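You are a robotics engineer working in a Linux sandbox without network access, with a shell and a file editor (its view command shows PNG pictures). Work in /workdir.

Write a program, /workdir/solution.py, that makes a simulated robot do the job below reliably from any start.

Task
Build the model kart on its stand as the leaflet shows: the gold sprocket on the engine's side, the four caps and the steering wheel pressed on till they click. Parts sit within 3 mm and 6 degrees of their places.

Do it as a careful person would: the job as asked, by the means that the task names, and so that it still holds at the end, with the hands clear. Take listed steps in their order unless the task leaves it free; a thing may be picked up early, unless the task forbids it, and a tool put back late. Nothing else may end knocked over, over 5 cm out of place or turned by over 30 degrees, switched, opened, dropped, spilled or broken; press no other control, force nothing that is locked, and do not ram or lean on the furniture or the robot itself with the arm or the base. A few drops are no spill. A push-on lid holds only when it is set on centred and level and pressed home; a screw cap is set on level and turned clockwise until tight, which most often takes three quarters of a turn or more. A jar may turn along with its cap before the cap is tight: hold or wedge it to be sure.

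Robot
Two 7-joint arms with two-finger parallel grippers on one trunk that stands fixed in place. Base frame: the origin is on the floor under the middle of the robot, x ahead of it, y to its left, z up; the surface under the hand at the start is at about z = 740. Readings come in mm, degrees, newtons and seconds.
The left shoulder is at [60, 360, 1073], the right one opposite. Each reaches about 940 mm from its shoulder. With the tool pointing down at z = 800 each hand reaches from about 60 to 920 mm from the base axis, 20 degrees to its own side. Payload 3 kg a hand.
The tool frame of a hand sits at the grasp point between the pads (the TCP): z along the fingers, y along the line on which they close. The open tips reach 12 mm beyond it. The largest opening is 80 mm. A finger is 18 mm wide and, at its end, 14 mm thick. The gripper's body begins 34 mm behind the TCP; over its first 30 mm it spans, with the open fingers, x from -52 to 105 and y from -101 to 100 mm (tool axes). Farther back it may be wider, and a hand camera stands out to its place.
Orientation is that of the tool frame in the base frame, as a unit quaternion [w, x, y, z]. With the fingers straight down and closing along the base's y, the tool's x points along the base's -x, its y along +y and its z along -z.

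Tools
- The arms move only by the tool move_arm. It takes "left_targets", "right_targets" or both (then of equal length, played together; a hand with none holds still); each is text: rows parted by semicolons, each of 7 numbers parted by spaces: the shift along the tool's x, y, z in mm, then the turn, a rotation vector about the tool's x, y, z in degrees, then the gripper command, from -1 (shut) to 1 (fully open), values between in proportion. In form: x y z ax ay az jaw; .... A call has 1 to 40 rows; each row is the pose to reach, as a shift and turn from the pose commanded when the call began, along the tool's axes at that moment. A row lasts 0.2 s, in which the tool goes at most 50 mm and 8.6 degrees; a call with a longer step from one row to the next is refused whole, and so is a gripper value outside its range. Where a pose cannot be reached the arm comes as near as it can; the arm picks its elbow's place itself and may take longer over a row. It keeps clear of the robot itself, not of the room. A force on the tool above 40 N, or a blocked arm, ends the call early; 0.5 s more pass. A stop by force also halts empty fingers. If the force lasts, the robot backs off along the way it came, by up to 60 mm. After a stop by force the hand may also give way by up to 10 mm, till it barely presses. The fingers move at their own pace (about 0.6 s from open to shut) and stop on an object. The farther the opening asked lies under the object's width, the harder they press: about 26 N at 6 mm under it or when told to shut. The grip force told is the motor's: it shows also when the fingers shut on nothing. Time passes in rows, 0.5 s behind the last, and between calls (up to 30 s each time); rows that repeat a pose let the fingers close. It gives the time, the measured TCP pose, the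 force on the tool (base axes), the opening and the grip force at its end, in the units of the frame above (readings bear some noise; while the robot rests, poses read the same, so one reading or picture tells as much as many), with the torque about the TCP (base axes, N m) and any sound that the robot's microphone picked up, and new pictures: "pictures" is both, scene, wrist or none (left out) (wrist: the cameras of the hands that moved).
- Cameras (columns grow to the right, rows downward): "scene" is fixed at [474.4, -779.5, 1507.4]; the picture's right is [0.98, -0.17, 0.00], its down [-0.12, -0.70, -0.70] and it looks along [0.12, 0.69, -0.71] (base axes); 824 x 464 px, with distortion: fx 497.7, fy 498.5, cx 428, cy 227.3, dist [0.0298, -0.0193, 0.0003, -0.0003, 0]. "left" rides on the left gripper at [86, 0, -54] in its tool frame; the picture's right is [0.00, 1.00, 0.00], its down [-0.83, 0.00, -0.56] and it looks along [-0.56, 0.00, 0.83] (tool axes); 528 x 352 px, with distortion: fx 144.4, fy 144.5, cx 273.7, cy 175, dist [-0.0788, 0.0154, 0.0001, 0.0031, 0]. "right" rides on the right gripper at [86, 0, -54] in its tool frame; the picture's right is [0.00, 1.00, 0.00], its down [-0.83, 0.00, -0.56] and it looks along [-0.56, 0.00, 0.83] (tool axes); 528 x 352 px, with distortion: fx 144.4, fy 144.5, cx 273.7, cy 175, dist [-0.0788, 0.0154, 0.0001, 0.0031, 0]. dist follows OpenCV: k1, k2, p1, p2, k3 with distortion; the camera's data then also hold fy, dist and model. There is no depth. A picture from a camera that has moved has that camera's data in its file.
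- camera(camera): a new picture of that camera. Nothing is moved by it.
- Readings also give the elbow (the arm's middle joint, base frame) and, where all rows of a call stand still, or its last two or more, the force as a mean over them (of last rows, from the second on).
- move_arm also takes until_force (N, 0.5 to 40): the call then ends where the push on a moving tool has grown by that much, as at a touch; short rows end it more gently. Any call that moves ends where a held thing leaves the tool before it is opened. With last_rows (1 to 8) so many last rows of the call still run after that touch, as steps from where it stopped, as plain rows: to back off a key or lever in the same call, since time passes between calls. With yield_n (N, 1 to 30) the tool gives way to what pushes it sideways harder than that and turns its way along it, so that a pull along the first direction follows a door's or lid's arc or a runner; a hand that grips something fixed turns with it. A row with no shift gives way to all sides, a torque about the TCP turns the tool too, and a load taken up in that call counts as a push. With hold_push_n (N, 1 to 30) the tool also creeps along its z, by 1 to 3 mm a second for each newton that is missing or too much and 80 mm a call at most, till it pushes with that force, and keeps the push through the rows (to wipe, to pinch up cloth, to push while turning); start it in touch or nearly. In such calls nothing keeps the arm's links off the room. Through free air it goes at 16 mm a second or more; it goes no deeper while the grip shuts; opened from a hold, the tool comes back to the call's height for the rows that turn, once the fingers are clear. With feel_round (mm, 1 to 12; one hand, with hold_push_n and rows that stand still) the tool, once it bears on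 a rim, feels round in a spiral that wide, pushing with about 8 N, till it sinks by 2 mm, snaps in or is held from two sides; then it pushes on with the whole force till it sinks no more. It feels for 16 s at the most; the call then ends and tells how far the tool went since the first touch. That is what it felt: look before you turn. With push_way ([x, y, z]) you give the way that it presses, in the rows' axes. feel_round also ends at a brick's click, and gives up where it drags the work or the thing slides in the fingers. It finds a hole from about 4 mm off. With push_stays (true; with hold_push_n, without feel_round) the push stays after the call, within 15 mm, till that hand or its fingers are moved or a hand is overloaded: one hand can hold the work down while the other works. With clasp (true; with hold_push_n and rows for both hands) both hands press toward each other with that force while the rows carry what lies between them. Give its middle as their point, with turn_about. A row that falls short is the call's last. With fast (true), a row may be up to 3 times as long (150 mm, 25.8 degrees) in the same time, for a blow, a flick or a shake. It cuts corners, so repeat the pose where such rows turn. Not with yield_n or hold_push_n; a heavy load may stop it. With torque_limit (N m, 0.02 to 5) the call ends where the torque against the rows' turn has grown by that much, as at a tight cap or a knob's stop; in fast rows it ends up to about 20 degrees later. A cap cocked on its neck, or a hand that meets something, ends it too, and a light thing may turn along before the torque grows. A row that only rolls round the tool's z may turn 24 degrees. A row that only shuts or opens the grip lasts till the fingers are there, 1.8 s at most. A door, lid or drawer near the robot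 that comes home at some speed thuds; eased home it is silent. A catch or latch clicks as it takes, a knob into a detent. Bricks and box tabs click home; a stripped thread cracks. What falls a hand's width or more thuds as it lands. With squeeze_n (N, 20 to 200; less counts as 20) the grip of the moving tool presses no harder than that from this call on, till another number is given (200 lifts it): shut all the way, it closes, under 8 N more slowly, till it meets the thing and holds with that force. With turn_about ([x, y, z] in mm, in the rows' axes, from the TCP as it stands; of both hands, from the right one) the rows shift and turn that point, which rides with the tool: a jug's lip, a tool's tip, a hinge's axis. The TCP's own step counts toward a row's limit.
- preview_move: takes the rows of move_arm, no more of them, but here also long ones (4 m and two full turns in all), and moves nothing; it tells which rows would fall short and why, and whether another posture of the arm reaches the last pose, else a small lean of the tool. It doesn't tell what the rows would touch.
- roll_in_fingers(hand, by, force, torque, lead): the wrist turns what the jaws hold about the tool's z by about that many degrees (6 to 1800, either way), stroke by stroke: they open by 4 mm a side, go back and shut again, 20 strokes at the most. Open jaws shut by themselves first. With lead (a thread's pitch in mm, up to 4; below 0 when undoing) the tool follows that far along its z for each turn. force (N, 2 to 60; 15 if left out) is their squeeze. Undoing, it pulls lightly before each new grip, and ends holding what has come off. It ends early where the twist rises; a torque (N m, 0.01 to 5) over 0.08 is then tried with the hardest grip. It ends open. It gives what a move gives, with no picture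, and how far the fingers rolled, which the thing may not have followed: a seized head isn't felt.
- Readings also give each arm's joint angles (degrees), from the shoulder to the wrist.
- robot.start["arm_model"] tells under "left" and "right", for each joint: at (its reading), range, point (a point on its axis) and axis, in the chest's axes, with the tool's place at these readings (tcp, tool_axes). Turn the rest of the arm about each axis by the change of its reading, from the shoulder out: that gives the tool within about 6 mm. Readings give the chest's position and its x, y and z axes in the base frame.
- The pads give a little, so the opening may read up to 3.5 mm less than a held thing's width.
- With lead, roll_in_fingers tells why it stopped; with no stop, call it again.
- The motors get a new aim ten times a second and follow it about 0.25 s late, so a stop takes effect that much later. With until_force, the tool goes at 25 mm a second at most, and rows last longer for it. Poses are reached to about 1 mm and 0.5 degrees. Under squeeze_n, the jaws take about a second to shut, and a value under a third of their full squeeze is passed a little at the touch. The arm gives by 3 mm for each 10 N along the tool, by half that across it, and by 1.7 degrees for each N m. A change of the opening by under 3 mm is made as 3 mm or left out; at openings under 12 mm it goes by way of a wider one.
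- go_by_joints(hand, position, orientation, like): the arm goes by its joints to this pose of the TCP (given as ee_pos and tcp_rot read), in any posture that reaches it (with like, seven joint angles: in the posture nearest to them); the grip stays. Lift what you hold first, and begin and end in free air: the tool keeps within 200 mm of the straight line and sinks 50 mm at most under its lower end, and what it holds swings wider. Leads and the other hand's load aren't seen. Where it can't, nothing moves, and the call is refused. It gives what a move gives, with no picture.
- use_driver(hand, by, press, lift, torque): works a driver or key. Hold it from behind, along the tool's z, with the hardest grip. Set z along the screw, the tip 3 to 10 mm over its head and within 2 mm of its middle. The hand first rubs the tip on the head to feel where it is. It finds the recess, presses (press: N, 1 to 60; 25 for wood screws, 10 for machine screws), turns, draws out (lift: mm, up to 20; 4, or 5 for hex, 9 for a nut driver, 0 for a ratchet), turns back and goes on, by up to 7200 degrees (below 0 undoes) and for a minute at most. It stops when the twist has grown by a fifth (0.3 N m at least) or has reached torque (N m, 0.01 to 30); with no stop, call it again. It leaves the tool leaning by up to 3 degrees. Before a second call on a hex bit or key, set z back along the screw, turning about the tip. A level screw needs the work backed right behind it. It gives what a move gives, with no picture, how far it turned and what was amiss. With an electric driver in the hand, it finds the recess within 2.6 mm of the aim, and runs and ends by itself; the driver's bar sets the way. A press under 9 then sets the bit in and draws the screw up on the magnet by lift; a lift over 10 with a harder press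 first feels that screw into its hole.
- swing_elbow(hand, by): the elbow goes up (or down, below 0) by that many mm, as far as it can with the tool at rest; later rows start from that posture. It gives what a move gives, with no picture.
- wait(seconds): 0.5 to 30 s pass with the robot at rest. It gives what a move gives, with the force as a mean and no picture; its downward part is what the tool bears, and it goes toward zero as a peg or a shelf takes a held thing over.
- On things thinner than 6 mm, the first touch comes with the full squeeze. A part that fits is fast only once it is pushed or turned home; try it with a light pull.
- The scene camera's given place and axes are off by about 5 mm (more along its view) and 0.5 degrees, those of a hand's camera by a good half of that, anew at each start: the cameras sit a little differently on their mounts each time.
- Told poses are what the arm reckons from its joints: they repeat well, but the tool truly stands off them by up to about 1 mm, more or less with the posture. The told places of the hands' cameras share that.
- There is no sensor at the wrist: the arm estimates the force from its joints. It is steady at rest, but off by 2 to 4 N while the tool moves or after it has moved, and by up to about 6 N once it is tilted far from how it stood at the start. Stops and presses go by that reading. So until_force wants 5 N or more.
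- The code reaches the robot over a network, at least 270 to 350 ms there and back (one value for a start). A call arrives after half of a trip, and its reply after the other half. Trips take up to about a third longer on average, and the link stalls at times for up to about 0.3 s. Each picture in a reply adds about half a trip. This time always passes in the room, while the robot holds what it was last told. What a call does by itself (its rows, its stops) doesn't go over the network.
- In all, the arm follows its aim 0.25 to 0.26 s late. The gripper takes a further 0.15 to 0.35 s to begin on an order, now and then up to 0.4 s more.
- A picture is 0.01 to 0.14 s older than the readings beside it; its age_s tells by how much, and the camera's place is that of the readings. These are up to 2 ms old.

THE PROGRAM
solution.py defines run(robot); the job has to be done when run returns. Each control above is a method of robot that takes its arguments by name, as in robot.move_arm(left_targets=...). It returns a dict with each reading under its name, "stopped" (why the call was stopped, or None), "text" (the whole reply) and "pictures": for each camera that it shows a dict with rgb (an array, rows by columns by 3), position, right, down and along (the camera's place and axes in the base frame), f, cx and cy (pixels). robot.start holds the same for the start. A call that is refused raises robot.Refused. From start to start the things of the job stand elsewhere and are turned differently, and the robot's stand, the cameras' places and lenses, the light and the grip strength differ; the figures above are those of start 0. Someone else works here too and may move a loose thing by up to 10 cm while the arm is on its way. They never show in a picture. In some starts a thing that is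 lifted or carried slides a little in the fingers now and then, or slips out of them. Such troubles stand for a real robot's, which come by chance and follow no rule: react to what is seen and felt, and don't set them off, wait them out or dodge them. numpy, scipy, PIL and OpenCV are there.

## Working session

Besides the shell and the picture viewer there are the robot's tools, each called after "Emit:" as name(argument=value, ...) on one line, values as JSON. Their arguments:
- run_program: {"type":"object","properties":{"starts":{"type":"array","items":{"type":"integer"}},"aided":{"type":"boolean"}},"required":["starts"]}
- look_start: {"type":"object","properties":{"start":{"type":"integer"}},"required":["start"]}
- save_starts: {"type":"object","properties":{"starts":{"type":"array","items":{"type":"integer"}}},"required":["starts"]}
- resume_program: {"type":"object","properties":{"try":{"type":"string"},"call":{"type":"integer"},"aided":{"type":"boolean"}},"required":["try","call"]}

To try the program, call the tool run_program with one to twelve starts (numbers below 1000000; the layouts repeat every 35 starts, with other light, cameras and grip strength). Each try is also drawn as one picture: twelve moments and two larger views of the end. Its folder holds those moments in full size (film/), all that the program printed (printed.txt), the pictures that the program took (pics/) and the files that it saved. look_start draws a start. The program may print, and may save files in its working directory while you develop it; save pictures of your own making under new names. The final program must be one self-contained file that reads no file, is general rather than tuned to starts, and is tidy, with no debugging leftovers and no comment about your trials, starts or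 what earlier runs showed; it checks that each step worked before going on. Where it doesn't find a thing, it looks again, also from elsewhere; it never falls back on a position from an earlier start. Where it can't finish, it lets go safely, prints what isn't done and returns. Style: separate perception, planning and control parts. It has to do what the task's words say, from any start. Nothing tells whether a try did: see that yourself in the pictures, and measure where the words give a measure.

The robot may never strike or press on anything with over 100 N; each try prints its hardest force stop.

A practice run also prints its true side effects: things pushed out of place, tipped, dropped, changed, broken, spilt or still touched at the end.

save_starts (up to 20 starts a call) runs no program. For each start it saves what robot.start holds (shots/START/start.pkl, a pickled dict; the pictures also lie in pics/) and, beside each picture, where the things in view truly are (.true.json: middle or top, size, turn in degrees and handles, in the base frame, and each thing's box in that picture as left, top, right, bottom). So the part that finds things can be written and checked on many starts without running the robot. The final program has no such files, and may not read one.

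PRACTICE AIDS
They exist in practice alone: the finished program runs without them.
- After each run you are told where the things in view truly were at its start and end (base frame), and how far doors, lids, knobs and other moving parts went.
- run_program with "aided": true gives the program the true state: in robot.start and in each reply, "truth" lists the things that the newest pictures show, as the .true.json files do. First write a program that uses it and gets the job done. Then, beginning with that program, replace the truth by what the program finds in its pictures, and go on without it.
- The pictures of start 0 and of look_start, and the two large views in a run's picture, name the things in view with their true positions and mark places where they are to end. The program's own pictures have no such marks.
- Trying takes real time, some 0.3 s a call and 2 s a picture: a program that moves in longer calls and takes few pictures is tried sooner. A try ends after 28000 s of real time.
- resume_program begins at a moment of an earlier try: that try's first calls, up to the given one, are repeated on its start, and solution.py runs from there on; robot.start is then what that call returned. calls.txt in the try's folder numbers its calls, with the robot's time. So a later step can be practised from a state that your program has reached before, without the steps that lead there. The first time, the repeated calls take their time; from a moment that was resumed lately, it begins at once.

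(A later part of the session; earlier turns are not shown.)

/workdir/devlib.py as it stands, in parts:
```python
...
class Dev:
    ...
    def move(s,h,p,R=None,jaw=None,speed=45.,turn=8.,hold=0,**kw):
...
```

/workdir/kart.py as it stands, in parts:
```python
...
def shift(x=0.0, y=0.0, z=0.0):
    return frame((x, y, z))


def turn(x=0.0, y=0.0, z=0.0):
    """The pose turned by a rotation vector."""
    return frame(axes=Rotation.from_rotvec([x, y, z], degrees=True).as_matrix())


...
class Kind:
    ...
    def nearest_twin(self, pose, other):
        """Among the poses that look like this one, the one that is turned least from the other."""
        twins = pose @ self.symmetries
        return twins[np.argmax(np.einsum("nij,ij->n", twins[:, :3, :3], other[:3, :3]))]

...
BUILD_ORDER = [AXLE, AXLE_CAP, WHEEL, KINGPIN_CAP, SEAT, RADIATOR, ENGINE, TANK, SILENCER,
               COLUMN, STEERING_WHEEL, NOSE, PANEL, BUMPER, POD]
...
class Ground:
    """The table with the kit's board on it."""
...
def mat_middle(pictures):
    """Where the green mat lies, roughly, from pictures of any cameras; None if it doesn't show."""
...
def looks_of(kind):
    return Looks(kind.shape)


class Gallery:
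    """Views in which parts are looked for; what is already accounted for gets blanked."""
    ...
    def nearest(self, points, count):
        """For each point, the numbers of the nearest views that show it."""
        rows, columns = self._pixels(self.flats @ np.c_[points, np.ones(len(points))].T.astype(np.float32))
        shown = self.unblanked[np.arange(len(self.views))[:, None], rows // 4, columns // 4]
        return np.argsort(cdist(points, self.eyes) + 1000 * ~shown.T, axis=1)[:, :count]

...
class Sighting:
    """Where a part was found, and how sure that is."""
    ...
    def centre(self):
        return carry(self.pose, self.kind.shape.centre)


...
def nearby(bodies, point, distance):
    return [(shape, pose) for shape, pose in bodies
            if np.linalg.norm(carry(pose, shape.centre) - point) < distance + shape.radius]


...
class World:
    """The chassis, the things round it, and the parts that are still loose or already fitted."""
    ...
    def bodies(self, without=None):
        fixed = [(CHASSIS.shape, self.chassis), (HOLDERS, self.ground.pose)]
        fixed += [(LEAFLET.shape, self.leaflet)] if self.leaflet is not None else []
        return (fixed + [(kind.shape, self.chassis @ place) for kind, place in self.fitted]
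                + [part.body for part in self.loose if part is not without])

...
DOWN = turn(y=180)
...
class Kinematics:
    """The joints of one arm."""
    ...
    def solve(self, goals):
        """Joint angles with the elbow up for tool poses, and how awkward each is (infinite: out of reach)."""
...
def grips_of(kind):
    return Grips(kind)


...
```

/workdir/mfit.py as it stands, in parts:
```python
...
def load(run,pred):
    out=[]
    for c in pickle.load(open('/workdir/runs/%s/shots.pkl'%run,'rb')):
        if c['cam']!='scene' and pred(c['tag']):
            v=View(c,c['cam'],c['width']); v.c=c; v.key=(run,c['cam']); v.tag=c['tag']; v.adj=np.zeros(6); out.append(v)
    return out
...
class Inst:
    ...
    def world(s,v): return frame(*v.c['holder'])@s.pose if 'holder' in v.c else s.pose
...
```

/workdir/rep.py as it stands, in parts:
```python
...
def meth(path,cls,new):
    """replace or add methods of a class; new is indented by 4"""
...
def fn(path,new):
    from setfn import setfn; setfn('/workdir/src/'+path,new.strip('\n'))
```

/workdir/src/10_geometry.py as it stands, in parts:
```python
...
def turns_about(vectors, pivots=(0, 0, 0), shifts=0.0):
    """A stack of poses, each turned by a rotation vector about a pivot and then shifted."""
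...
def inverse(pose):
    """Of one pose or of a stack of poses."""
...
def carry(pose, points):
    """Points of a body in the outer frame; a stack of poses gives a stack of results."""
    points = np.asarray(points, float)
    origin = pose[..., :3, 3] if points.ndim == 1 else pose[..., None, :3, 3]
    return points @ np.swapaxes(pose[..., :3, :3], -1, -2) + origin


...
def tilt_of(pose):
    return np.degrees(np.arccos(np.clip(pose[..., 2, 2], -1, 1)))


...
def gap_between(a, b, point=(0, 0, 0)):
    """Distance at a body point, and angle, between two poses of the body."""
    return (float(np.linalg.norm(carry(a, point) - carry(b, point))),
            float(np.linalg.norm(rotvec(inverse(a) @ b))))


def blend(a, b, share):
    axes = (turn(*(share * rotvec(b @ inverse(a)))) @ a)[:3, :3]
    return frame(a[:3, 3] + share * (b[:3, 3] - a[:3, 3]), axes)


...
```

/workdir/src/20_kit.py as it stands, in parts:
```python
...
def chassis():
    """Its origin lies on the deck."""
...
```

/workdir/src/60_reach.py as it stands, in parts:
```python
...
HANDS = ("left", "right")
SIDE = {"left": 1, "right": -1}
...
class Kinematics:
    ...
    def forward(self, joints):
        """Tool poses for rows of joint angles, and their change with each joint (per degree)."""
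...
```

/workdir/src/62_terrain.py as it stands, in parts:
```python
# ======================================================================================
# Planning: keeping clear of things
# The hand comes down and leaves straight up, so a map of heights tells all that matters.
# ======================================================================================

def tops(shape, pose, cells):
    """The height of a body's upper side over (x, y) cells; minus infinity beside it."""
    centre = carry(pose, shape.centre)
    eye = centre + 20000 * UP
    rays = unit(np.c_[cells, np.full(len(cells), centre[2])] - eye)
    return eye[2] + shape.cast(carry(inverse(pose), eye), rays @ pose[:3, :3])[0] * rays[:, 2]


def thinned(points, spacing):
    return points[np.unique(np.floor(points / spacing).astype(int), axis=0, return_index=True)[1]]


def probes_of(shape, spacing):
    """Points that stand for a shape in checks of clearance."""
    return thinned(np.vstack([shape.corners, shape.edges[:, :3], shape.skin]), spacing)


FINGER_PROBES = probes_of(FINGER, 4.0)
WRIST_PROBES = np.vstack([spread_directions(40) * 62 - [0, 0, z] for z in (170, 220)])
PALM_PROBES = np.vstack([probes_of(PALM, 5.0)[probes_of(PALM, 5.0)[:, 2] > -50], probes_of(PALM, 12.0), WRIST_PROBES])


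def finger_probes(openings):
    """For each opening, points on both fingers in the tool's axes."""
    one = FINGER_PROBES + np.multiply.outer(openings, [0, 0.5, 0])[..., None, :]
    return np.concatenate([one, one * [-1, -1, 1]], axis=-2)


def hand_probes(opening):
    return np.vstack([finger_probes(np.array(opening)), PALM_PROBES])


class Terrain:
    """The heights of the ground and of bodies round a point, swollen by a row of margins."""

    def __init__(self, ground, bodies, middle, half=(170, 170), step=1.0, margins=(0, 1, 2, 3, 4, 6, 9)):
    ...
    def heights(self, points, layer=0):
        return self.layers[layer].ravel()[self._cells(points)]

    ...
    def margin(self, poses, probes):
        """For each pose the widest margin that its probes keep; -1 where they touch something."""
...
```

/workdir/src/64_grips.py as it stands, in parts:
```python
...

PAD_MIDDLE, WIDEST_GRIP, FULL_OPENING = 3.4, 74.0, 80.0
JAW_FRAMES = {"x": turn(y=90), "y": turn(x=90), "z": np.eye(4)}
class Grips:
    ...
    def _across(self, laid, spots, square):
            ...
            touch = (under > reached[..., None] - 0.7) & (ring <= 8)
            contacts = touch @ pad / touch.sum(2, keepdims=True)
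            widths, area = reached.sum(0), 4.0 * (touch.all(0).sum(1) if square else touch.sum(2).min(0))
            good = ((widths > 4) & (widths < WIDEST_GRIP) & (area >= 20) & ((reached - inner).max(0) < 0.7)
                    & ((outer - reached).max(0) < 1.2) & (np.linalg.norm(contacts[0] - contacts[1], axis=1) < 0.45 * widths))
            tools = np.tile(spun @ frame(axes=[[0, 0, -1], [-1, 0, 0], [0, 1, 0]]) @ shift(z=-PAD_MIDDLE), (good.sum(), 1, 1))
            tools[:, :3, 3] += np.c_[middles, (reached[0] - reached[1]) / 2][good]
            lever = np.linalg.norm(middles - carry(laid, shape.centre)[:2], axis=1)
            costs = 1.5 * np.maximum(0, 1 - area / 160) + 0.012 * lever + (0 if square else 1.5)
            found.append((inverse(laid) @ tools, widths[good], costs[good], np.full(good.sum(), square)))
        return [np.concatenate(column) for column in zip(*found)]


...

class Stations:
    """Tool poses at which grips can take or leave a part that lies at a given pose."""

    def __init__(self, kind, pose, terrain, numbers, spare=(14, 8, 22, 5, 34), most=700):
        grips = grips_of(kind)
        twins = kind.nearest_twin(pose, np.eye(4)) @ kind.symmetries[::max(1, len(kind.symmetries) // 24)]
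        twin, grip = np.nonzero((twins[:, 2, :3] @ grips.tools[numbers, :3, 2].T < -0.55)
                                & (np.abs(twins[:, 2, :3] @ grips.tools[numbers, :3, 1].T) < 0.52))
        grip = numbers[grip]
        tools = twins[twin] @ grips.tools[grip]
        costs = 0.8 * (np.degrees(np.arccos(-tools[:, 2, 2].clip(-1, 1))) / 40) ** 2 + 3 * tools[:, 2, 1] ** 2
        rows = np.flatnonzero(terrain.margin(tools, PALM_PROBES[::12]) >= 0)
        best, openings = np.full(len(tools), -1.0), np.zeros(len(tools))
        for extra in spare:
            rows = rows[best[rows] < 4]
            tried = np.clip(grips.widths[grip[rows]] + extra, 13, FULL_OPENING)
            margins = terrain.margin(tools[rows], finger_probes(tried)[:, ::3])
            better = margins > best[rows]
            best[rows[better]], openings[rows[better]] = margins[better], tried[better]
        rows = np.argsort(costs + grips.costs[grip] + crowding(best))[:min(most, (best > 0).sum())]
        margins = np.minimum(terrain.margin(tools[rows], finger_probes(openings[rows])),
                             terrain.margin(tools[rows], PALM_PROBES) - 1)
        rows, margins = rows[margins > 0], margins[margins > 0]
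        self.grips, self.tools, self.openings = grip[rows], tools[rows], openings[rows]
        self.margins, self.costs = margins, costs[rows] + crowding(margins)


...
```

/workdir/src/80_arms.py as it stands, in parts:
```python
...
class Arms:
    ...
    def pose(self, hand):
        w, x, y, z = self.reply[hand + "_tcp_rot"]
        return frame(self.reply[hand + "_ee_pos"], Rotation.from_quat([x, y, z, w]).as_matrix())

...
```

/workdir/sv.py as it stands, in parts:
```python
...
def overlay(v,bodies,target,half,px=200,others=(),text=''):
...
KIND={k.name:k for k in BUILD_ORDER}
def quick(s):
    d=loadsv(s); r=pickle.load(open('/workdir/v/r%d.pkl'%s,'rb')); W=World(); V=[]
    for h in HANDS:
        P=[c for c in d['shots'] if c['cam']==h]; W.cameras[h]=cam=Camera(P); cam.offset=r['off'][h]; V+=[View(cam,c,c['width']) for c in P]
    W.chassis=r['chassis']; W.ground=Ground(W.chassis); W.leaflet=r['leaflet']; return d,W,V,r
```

View /workdir/start0/pics/000_scene.png

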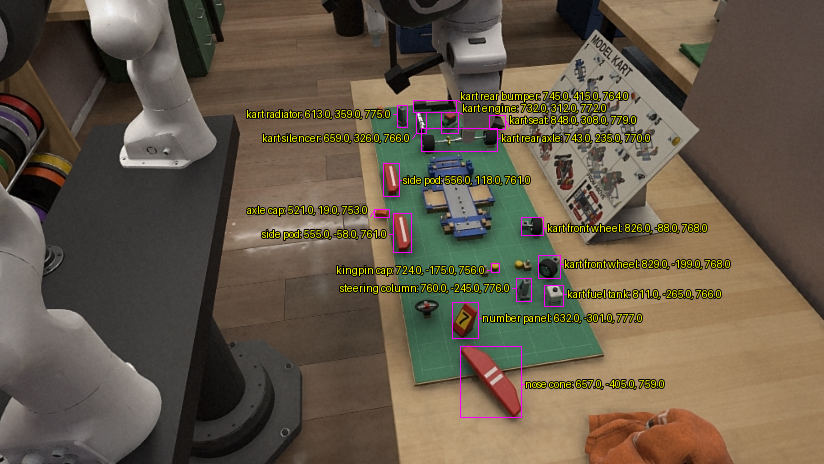

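View /workdir/v/leaf.png

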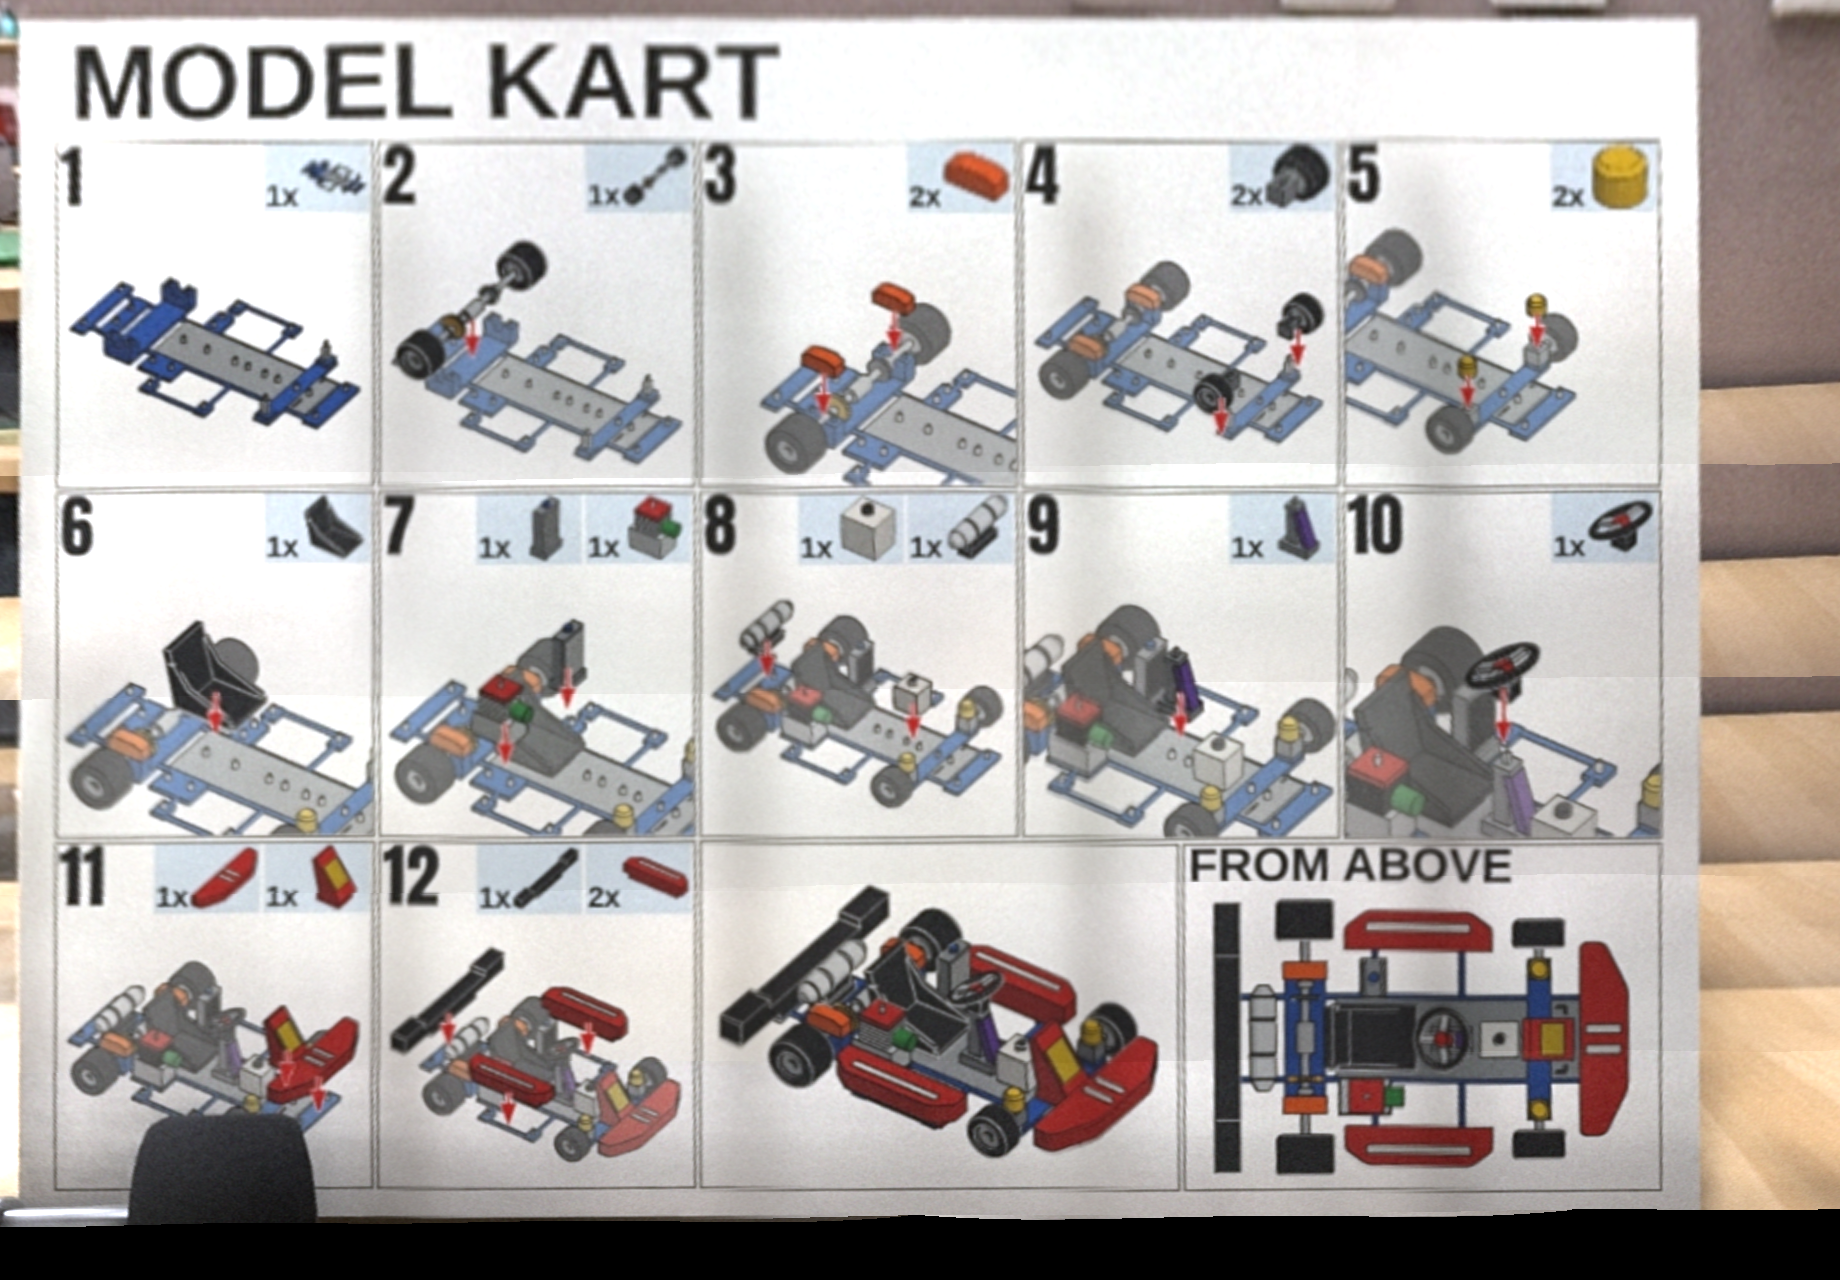

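```bash
cd /workdir && export OMP_NUM_THREADS=1 OPENBLAS_NUM_THREADS=1 && cat > t.py <<'E'
import pickle,time
from kart import *
d=pickle.load(open('runs/011_start35/survey.pkl','rb'))
print([k for k in d['start']])
K=Kinematics(d['start'],'left'); print(K.at,K.low,K.high,K.points.round(),K.axes.round(2),K.tool.round(2),sep='\n')
G=[shift(700,100,800)@turn(z=a)@DOWN for a in range(-180,180,30)]
t=time.time(); j,a=K.solve(G*50); print(time.time()-t); print(np.c_[range(-180,180,30),j[:12].round(),a[:12].round(2)])
for k in BUILD_ORDER:
    t=time.time(); g=grips_of(k); print(k.name,len(g.tools),g.square.sum(),len(looks_of(k).rests),round(time.time()-t,1),end='; ')
for s in range(35,47):
    d=pickle.load(open('runs/011_start%d/survey.pkl'%s,'rb')); w=pickle.load(open('v/w%d.pkl'%s,'rb'))
    print(s,w['chassis'][:3,3].round(),mat_middle(list(d['start']['pictures'].values())).round(),w['leaflet'][:2,3].round())
E
python t.py; cat runs/011_start35/calls.txt | head -5
```

```text
['stopped', 'text', 'time', 'left_ee_pos', 'left_tcp_rot', 'left_wrist_force', 'left_wrist_torque', 'left_grip_width', 'left_grasp_force', 'left_joint angles', 'left_elbow', 'right_ee_pos', 'right_tcp_rot', 'right_wrist_force', 'right_wrist_torque', 'right_grip_width', 'right_grasp_force', 'right_joint angles', 'right_elbow', 'chest position', 'chest axes', 'truth', 'pictures', 'arm_model']
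[  6.05 -11.15   4.02 138.81   0.99  52.33   9.38]
[-164.  -99. -164.    6. -164.  -33. -209.]
[164.  99. 164. 174. 164. 179. 119.]
[[ 6.000e+01  3.600e+02  1.073e+03]
 [ 6.000e+01  3.600e+02  1.073e+03]
 [-1.000e+00  3.660e+02  1.383e+03]
 [ 7.900e+01  3.520e+02  1.399e+03]
 [ 4.280e+02  2.930e+02  1.230e+03]
 [ 4.280e+02  2.930e+02  1.230e+03]
 [ 5.150e+02  2.790e+02  1.122e+03]]
[[ 0.    0.   -1.  ]
 [ 0.11  0.99  0.  ]
 [ 0.19 -0.02 -0.98]
 [ 0.17  0.98  0.01]
 [-0.78  0.13  0.61]
 [ 0.16  0.99 -0.  ]
 [ 0.    0.    1.  ]]
[[-1.0000e+00  0.0000e+00 -0.0000e+00  5.1490e+02]
 [ 0.0000e+00  1.0000e+00 -0.0000e+00  2.7870e+02]
 [ 0.0000e+00 -0.0000e+00 -1.0000e+00  1.0225e+03]
 [ 0.0000e+00  0.0000e+00  0.0000e+00  1.0000e+00]]
0.06629109382629395
[[-1.80e+02  2.20e+01  4.60e+01  0.00e+00  9.20e+01 -0.00e+00  4.20e+01
  -1.58e+02  0.00e+00]
 [-1.50e+02  2.20e+01  4.60e+01  0.00e+00  9.20e+01 -0.00e+00  4.20e+01
  -1.28e+02  0.00e+00]
 [-1.20e+02  2.20e+01  4.60e+01  0.00e+00  9.20e+01 -0.00e+00  4.20e+01
  -9.80e+01  0.00e+00]
 [-9.00e+01  2.20e+01  4.60e+01  0.00e+00  9.20e+01 -0.00e+00  4.20e+01
  -6.80e+01  0.00e+00]
 [-6.00e+01  2.20e+01  4.60e+01  0.00e+00  9.20e+01 -0.00e+00  4.20e+01
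  -3.80e+01  0.00e+00]
 [-3.00e+01  2.20e+01  4.60e+01  0.00e+00  9.20e+01 -0.00e+00  4.20e+01
  -8.00e+00  0.00e+00]
 [ 0.00e+00  2.20e+01  4.60e+01  0.00e+00  9.20e+01 -0.00e+00  4.20e+01
   2.20e+01  0.00e+00]
 [ 3.00e+01  2.20e+01  4.60e+01  0.00e+00  9.20e+01 -0.00e+00  4.20e+01
   5.20e+01  0.00e+00]
 [ 6.00e+01  2.20e+01  4.60e+01 -0.00e+00  9.20e+01 -0.00e+00  4.20e+01
   8.20e+01  0.00e+00]
 [ 9.00e+01  2.20e+01  4.60e+01 -0.00e+00  9.20e+01 -0.00e+00  4.20e+01
   1.12e+02  6.50e-01]
 [ 1.20e+02  1.90e+01  4.60e+01  4.00e+00  9.20e+01 -4.00e+00  4.20e+01
  -2.15e+02       inf]
 [ 1.50e+02  2.20e+01  4.60e+01  0.00e+00  9.20e+01 -0.00e+00  4.20e+01
  -1.88e+02  1.60e-01]]
rear axle 96 96 12 0.5; axle cap 30536 30536 6 0.2; front wheel 576 576 15 0.2; kingpin cap 864 864 22 0.1; seat 38592 38592 7 0.6; radiator 55478 55478 7 0.3; engine 60498 60498 7 0.4; fuel tank 47400 47400 14 0.3; silencer 14368 14368 6 0.3; steering column 34688 34688 5 0.3; steering wheel 96 96 7 0.4; nose cone 47488 44272 5 0.6; number panel 28472 28472 6 0.3; rear bumper 53616 49184 6 0.5; side pod 46968 42232 7 0.4; 35 [695.  34. 767.] [700.  30. 750.] [925.  74.]
36 [644.  83. 767.] [650. 105. 750.] [852. 103.]
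37 [693.  34. 767.] [695.  30. 750.] [891. -26.]
38 [595. -15. 767.] [600. -40. 750.] [792. -45.]
39 [746. -67. 767.] [745. -70. 750.] [ 986. -182.]
40 [645. -67. 767.] [645. -70. 750.] [885.  18.]
41 [645. -17. 767.] [640. -25. 750.] [888.  78.]
42 [644. -17. 768.] [650. -15. 750.] [ 867. -102.]
43 [ 744. -117.  767.] [ 745. -115.  750.] [1004. -107.]
44 [ 544. -116.  767.] [ 545. -120.  750.] [779. -31.]
45 [545.  34. 768.] [540.  45. 750.] [798.  69.]
46 [596.  84. 767.] [600.  80. 750.] [858. 184.]
1 1.9 s move_arm
2 4.8 s move_arm
3 5.1 s camera
4 9.3 s move_arm
5 9.6 s camera
```

```bash
cd /workdir && export OMP_NUM_THREADS=1 OPENBLAS_NUM_THREADS=1 && python - <<'E'
from rep import *
meth('60_reach.py','Kinematics','''
    def wrists(self, joints):
        """Where the middle of the wrist is for rows of joint angles."""
        poses = np.tile(np.eye(4), (len(joints), 1, 1))
        for k in range(4):
            poses = poses @ turns_about(np.outer(joints[:, k] - self.at[k], self.axes[k]), self.points[k])
        return carry(poses, self.points[5])
''')
s=open('/workdir/src/64_grips.py').read()
s=s[:s.index('class Stations')]
s+='''class Hold:
    """The one grip that a hand has on a part."""

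    def __init__(self, kind, in_hand, width):
        self.kind, self.tools, self.widths = kind, inverse(in_hand)[None], np.array([width])
        self.costs, self.square = np.zeros(1), np.ones(1, bool)


def twins_of(kind, pose):
    return kind.nearest_twin(pose, np.eye(4)) @ kind.symmetries[::max(1, len(kind.symmetries) // 24)]


def from_above(grips, pose):
    """For each twin of a part's pose and each grip: whether the hand would come from above."""
    ups = twins_of(grips.kind, pose)[:, 2, :3]
    return (ups @ grips.tools[:, :3, 2].T < -0.55) & (np.abs(ups @ grips.tools[:, :3, 1].T) < 0.52)


def crowding(margins):
    return np.where(margins > 0, 4 / np.clip(margins, 0.5, 6) ** 1.5, np.inf)


class Stations:
    """Tool poses at which some of the grips can take or leave a part that lies at a given pose."""

    def __init__(self, grips, allowed, pose, terrain, spare):
        self.terrain, self.count = terrain, len(grips.tools)
        twins = twins_of(grips.kind, pose)
        twin, grip = np.nonzero(from_above(grips, pose) & allowed)
        tools = twins[twin] @ grips.tools[grip]
        rows = np.flatnonzero(terrain.margin(tools, PALM_PROBES[::12]) >= 0)
        best, openings = np.full(len(tools), -1.0), np.zeros(len(tools))
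        for extra in spare:
            rows = rows[best[rows] < 4]
            tried = np.clip(grips.widths[grip[rows]] + extra, NARROWEST_OPENING, FULL_OPENING)
            margins = terrain.margin(tools[rows], finger_probes(tried, 3))
            better = margins > best[rows]
            best[rows[better]], openings[rows[better]] = margins[better], tried[better]
        rows = best > 0
        self.grips, self.tools, self.openings, self.poses = grip[rows], tools[rows], openings[rows], twins[twin[rows]]
        leans = np.degrees(np.arccos(-self.tools[:, 2, 2].clip(-1, 1)))
        self.leaning = 0.8 * (leans / 40) ** 2 + 3 * self.tools[:, 2, 1] ** 2
        self.rough = self.by_grip(np.arange(rows.sum()), self.leaning + crowding(best[rows]))
        self.exact = np.full(rows.sum(), np.nan)

    def by_grip(self, rows, costs):
        """The least of the costs for each grip."""
        least = np.full(self.count, np.inf)
        np.minimum.at(least, self.grips[rows], costs)
        return least

    def checked(self, numbers):
        """The rows of these grips that pass a closer check of clearance, and their costs."""
        rows = np.flatnonzero(np.isin(self.grips, numbers))
        new = rows[np.isnan(self.exact[rows])]
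        margins = np.minimum(self.terrain.margin(self.tools[new], finger_probes(self.openings[new])),
                             self.terrain.margin(self.tools[new], PALM_PROBES) - 1)
        self.exact[new] = self.leaning[new] + crowding(margins)
        rows = rows[np.isfinite(self.exact[rows])]
        return rows, self.exact[rows]


'''
s=s.replace('PAD_MIDDLE, WIDEST_GRIP, FULL_OPENING = 3.4, 74.0, 80.0','PAD_MIDDLE, WIDEST_GRIP, NARROWEST_OPENING, FULL_OPENING = 3.4, 74.0, 13.0, 80.0')
s=s.replace('''            costs = 1.5 * np.maximum(0, 1 - area / 160) + 0.012 * lever + (0 if square else 1.5)
''','''            costs = 1.5 * np.maximum(0, 1 - area / 160) + 0.012 * lever + (0 if square else 1.5)
            costs += 1.5 * (self.kind.lean != 0 and (angle - first) % 90 > 1)
''')
open('/workdir/src/64_grips.py','w').write(s)
fn('62_terrain.py','''
def finger_probes(openings, stride=1):
    """For each opening, points on both fingers in the tool's axes."""
    one = (FINGER_PROBES[::stride] + np.multiply.outer(openings, [0, 0.5, 0])[..., None, :]).astype(np.float32)
    return np.concatenate([one, one * np.float32([-1, -1, 1])], axis=-2)
''')
open('/workdir/src/66_planner.py','w').write('''# ======================================================================================
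# Planning: carrying a part from where it lies to where it belongs
# ======================================================================================

PICK_SPARE, PLACE_SPARE = (14, 8, 22, 5, 34), (7, 4, 11, 16)
WRIST_RADIUS = 66.0


class Stop:
    """One end of a carry: the hand, its pose and opening, and the part's pose."""

    def __init__(self, hand, stations, row):
        self.hand, self.tool = hand, stations.tools[row]
        self.opening, self.pose = stations.openings[row], stations.poses[row]


class Carry:
    """Taking a part at one stop and leaving it at another; final if that is its place on the kart."""

    def __init__(self, pick, put, width, cost, final):
        self.pick, self.put, self.width, self.cost, self.final = pick, put, width, cost, final


def cheapest(carries):
    return min((one for one in carries if one is not None), key=lambda one: one.cost, default=None)


class Planner:
    """Plans for the world as it is, with one loose part taken to be free to move."""

    def __init__(self, world, kinematics, part=None):
        self.world, self.kinematics, self.part = world, kinematics, part
        self.bodies = world.bodies(without=part)
        self.room = Terrain(world.ground, self.bodies, world.ground.pose[:2, 3], (500, 760), 4.0, (12,))

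    def stations(self, grips, allowed, pose, spare):
        shape = grips.kind.shape
        half = round(130 + 0.5 * shape.radius)
        terrain = Terrain(self.world.ground, [*self.bodies, (shape, pose)], carry(pose, shape.centre), (half, half))
        return Stations(grips, allowed, pose, terrain, spare)

    def effort(self, hand, tools):
        """How awkward tool poses are for an arm; infinite where it can't get there."""
        if len(tools) == 0:
            return np.zeros(0)
        joints, awkward = self.kinematics[hand].solve(tools)
        wrists = self.kinematics[hand].wrists(joints)
        clear = wrists[:, 2] - WRIST_RADIUS > self.room.heights(wrists)
        across = np.maximum(0, -SIDE[hand] * tools[:, 1, 3] - 100) / 250
        return np.where(clear, 1.5 * awkward + across, np.inf)

    def _costs(self, hand, stations, numbers):
        """The usable rows of these grips with their costs for an arm, which also has to lift its hand there."""
        rows, costs = stations.checked(numbers)
        costs = costs + self.effort(hand, stations.tools[rows])
        rows, costs = rows[np.isfinite(costs)], costs[np.isfinite(costs)]
        return rows, costs + 0.3 * self.effort(hand, shift(z=90) @ stations.tools[rows])

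    def transfer(self, grips, source, target, final, hands=HANDS):
        """The best carry between two sets of stations, or None."""
        rough = grips.costs + source.rough + target.rough
        order, best = np.argsort(rough)[:min(np.isfinite(rough).sum(), 3000)], None
        size = 200 // len(twins_of(grips.kind, np.eye(4))) + 10
        for first in range(0, len(order), size):
            numbers = order[first:first + size]
            if best is not None and best.cost < rough[numbers[0]] + 0.6:
                break
            for hand in hands:
                ends = [(stations, *self._costs(hand, stations, numbers)) for stations in (source, target)]
                total = grips.costs + sum(stations.by_grip(rows, costs) for stations, rows, costs in ends)
                grip = np.argmin(total)
                if np.isfinite(total[grip]):
                    stops = [Stop(hand, stations, rows[np.argmin(np.where(stations.grips[rows] == grip, costs, np.inf))])
                             for stations, rows, costs in ends]
                    best = cheapest([best, Carry(*stops, grips.widths[grip], total[grip], final)])
        return best

    def direct(self, pose, goal, hands=HANDS):
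        """The best carry of the part from a pose right to its place."""
        grips = grips_of(self.part.kind)
        target = self.stations(grips, grips.square & from_above(grips, pose).any(0), goal, PLACE_SPARE)
        return self.transfer(grips, self.stations(grips, np.isfinite(target.rough), pose, PICK_SPARE), target, True, hands)

    def release(self, hand, hold, pose):
        """The stop at which a hand can leave what it holds at a pose, or None."""
        stations = self.stations(hold, hold.square, pose, PLACE_SPARE)
        rows, costs = self._costs(hand, stations, [0])
        return Stop(hand, stations, rows[np.argmin(costs)]) if np.isfinite(costs).any() else None

    def route(self, hand, start, joints, goal, probes):
        """Waypoints that lead up, across and down to the goal, and keep the probes clear of things."""
        kinematics = self.kinematics[hand]
        middle = kinematics.forward((kinematics.solve([goal])[0] + joints) / 2)[0][0]
        middle[:3, 3] = (start[:3, 3] + goal[:3, 3]) / 2
        across = np.array([start, middle, goal] if gap_between(start, goal)[1] > 20 else [start, goal])
        if len(across) == 2 and abs(kinematics.solve([goal])[0][0, 6] - joints[6]) > 180:
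            across = np.array([start, middle, goal])
        across[:, 2, 3] = max(start[2, 3], goal[2, 3])
        routes = []
        for back in (0, 50, 100):
            way = np.array([across[0], *(shift(-back) @ across), across[-1]] if back else across)
            lift = max(0, self.room.lift(carry(np.array(in_steps(way, 12, 5)), probes)))
            routes.append((lift + 0.5 * back, [*(shift(z=lift) @ way), goal]))
        return min(routes, key=lambda route: route[0])[1]


''')
fn('10_geometry.py','''
def in_steps(way, step, swing):
    """Poses along straight lines through waypoints, from after the first on, no farther apart than given."""
    poses = []
    for start, goal in zip(way, way[1:]):
        distance, angle = gap_between(start, goal)
        count = int(np.ceil(max(distance / step, angle / swing) - 1e-3))
        poses += [blend(start, goal, (k + 1) / count) for k in range(count)]
    return poses or [way[-1]]
''')
E
./build.sh; cat > pl.py <<'E'
from sv import *
import sys
def world_of(s):
    w=pickle.load(open('v/w%d.pkl'%s,'rb')); W=World(); W.chassis=w['chassis']; W.ground=Ground(W.chassis); W.leaflet=w['leaflet']; W.loose=[Sighting(KIND[n],p,1) for n,p in w['loose']]
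    st=pickle.load(open('runs/011_start%d/survey.pkl'%s,'rb'))['start']; return W,{h:Kinematics(st,h) for h in HANDS}
if __name__=='__main__':
  for s in map(int,sys.argv[1:]):
    W,K=world_of(s); t=time.time(); out=[]
    for k in BUILD_ORDER:
        for place in k.places:
            p=[p for p in W.loose if p.kind is k][0]; c=Planner(W,K,p).direct(p.pose,W.chassis@place)
            out.append('%s:%s'%(k.name.split()[-1][:5],'NONE(t%.0f %.0f,%.0f)'%(tilt_of(p.pose),*p.centre[:2]) if c is None else '%s%.1f'%(c.pick.hand[0],c.cost)))
            W.loose.remove(p); W.fitted.append((k,place))
    print(s,'%.0fs'%(time.time()-t),' '.join(out),flush=True)
E
(python pl.py 35 36 37 38 39 40 > /tmp/a.txt 2>&1 & python pl.py 41 42 43 44 45 46 > /tmp/b.txt 2>&1; wait); cat /tmp/a.txt /tmp/b.txt
```

```text
added in_steps
35 19s axle:l1.5 cap:l1.3 cap:r3.5 wheel:r1.3 wheel:r1.2 cap:r1.8 cap:r1.8 seat:l0.9 radia:l0.8 engin:l0.9 tank:r0.8 silen:l1.3 colum:r1.1 wheel:r3.4 cone:r2.9 panel:r0.8 bumpe:l1.4 pod:l2.2 pod:r2.7
36 15s axle:l1.5 cap:l1.3 cap:l1.5 wheel:r0.9 wheel:r0.9 cap:r1.8 cap:r1.8 seat:l0.8 radia:l0.8 engin:l1.0 tank:r0.8 silen:NONE(t115 529,529) colum:r0.8 wheel:r3.2 cone:r2.8 panel:r0.8 bumpe:l1.6 pod:l1.7 pod:l2.7
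37 17s axle:l1.5 cap:l1.3 cap:NONE(t0 515,167) wheel:r0.9 wheel:r0.9 cap:r1.8 cap:r1.8 seat:l1.3 radia:l0.8 engin:l0.9 tank:r0.8 silen:NONE(t83 690,481) colum:r1.0 wheel:r3.4 cone:r3.1 panel:r2.7 bumpe:l1.4 pod:l1.7 pod:r2.7
38 16s axle:l1.5 cap:l1.3 cap:l3.4 wheel:NONE(t91 716,-139) wheel:r0.9 cap:r1.8 cap:r1.8 seat:l0.9 radia:l1.0 engin:l0.9 tank:r0.8 silen:l1.4 colum:r0.8 wheel:r2.9 cone:r2.8 panel:r0.8 bumpe:l1.4 pod:r2.2 pod:r2.7
39 19s axle:l1.5 cap:l1.4 cap:l1.3 wheel:r1.0 wheel:r1.1 cap:r1.8 cap:r1.8 seat:NONE(t19 931,209) radia:l5.6 engin:l1.4 tank:r1.4 silen:l1.3 colum:r0.8 wheel:r3.0 cone:r3.1 panel:r1.1 bumpe:l1.4 pod:NONE(t0 606,-159) pod:NONE(t90 549,-7)
40 16s axle:l1.5 cap:l1.3 cap:r6.5 wheel:r0.9 wheel:r0.9 cap:r1.8 cap:r1.8 seat:l0.9 radia:l0.8 engin:l0.9 tank:r0.8 silen:l1.3 colum:r1.4 wheel:r2.9 cone:NONE(t36 711,-526) panel:r0.9 bumpe:l1.4 pod:r2.2 pod:r2.7
41 17s axle:l1.5 cap:l1.3 cap:NONE(t103 476,313) wheel:r0.9 wheel:r1.2 cap:r1.8 cap:r1.8 seat:l1.3 radia:NONE(t94 760,453) engin:l1.0 tank:r0.8 silen:NONE(t83 447,388) colum:r0.8 wheel:r3.5 cone:r2.7 panel:r0.8 bumpe:l1.7 pod:r2.5 pod:r2.7
42 16s axle:l1.5 cap:NONE(t36 474,362) cap:l1.5 wheel:r0.9 wheel:r1.4 cap:r1.8 cap:r1.8 seat:l0.9 radia:l0.8 engin:l0.9 tank:r0.8 silen:l1.3 colum:r1.0 wheel:r3.5 cone:r2.5 panel:r0.8 bumpe:l1.4 pod:r1.7 pod:l2.8
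43 17s axle:l1.8 cap:r2.2 cap:r1.3 wheel:r1.0 wheel:r1.6 cap:r1.8 cap:r1.8 seat:l2.6 radia:NONE(t94 655,332) engin:l1.5 tank:r1.0 silen:l1.3 colum:r1.3 wheel:r2.9 cone:r2.8 panel:r0.8 bumpe:l1.4 pod:r3.4 pod:l3.4
44 16s axle:l1.5 cap:NONE(t0 457,317) cap:r3.9 wheel:r0.9 wheel:r1.0 cap:r2.3 cap:r1.9 seat:r0.8 radia:r1.1 engin:l1.0 tank:r0.8 silen:l1.3 colum:r0.8 wheel:r3.3 cone:NONE(t36 539,-564) panel:r0.9 bumpe:l1.4 pod:r2.1 pod:r3.8
45 15s axle:l1.5 cap:l1.6 cap:l2.3 wheel:r0.9 wheel:NONE(t0 632,-210) cap:r1.8 cap:r1.8 seat:l0.8 radia:NONE(t94 764,418) engin:l0.9 tank:r0.8 silen:l2.5 colum:r0.8 wheel:r3.0 cone:r2.8 panel:r1.1 bumpe:l1.4 pod:r2.3 pod:l2.7
46 15s axle:NONE(t0 824,206) cap:NONE(t0 581,517) cap:NONE(t0 476,517) wheel:r0.9 wheel:NONE(t0 671,-109) cap:l1.9 cap:r1.8 seat:l0.9 radia:l1.2 engin:l0.9 tank:r0.8 silen:l1.3 colum:r0.8 wheel:r4.1 cone:r2.8 panel:r0.8 bumpe:l1.4 pod:l2.3 pod:l2.7
```

```bash
cd /workdir && export OMP_NUM_THREADS=1 OPENBLAS_NUM_THREADS=1 && cat > t.py <<'E'
from pl import *
ims=[]
for s,x,y in [(37,515,167),(39,606,-159),(39,931,209),(40,711,-526),(42,474,362),(44,457,317),(45,632,-210),(46,824,206),(46,581,517),(46,476,517),(46,671,-109),(41,760,453)]:
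    d,W,V,r=quick(s); W2,K=world_of(s); G=Gallery(V); p=min(W2.loose,key=lambda p:np.linalg.norm(p.centre[:2]-[x,y]))
    n=G.nearest(p.centre[None],2)[0]
    ims.append(overlay(V[n[0]],nearby([q.body for q in W2.loose],p.centre,40),p.centre,60,250,text='%d %s'%(s,p.kind.name)))
cv2.imwrite('v/a.png',np.vstack([np.hstack(ims[i:i+4]) for i in range(0,12,4)])[...,::-1])
E
python t.py
```

```text
(no output)
```

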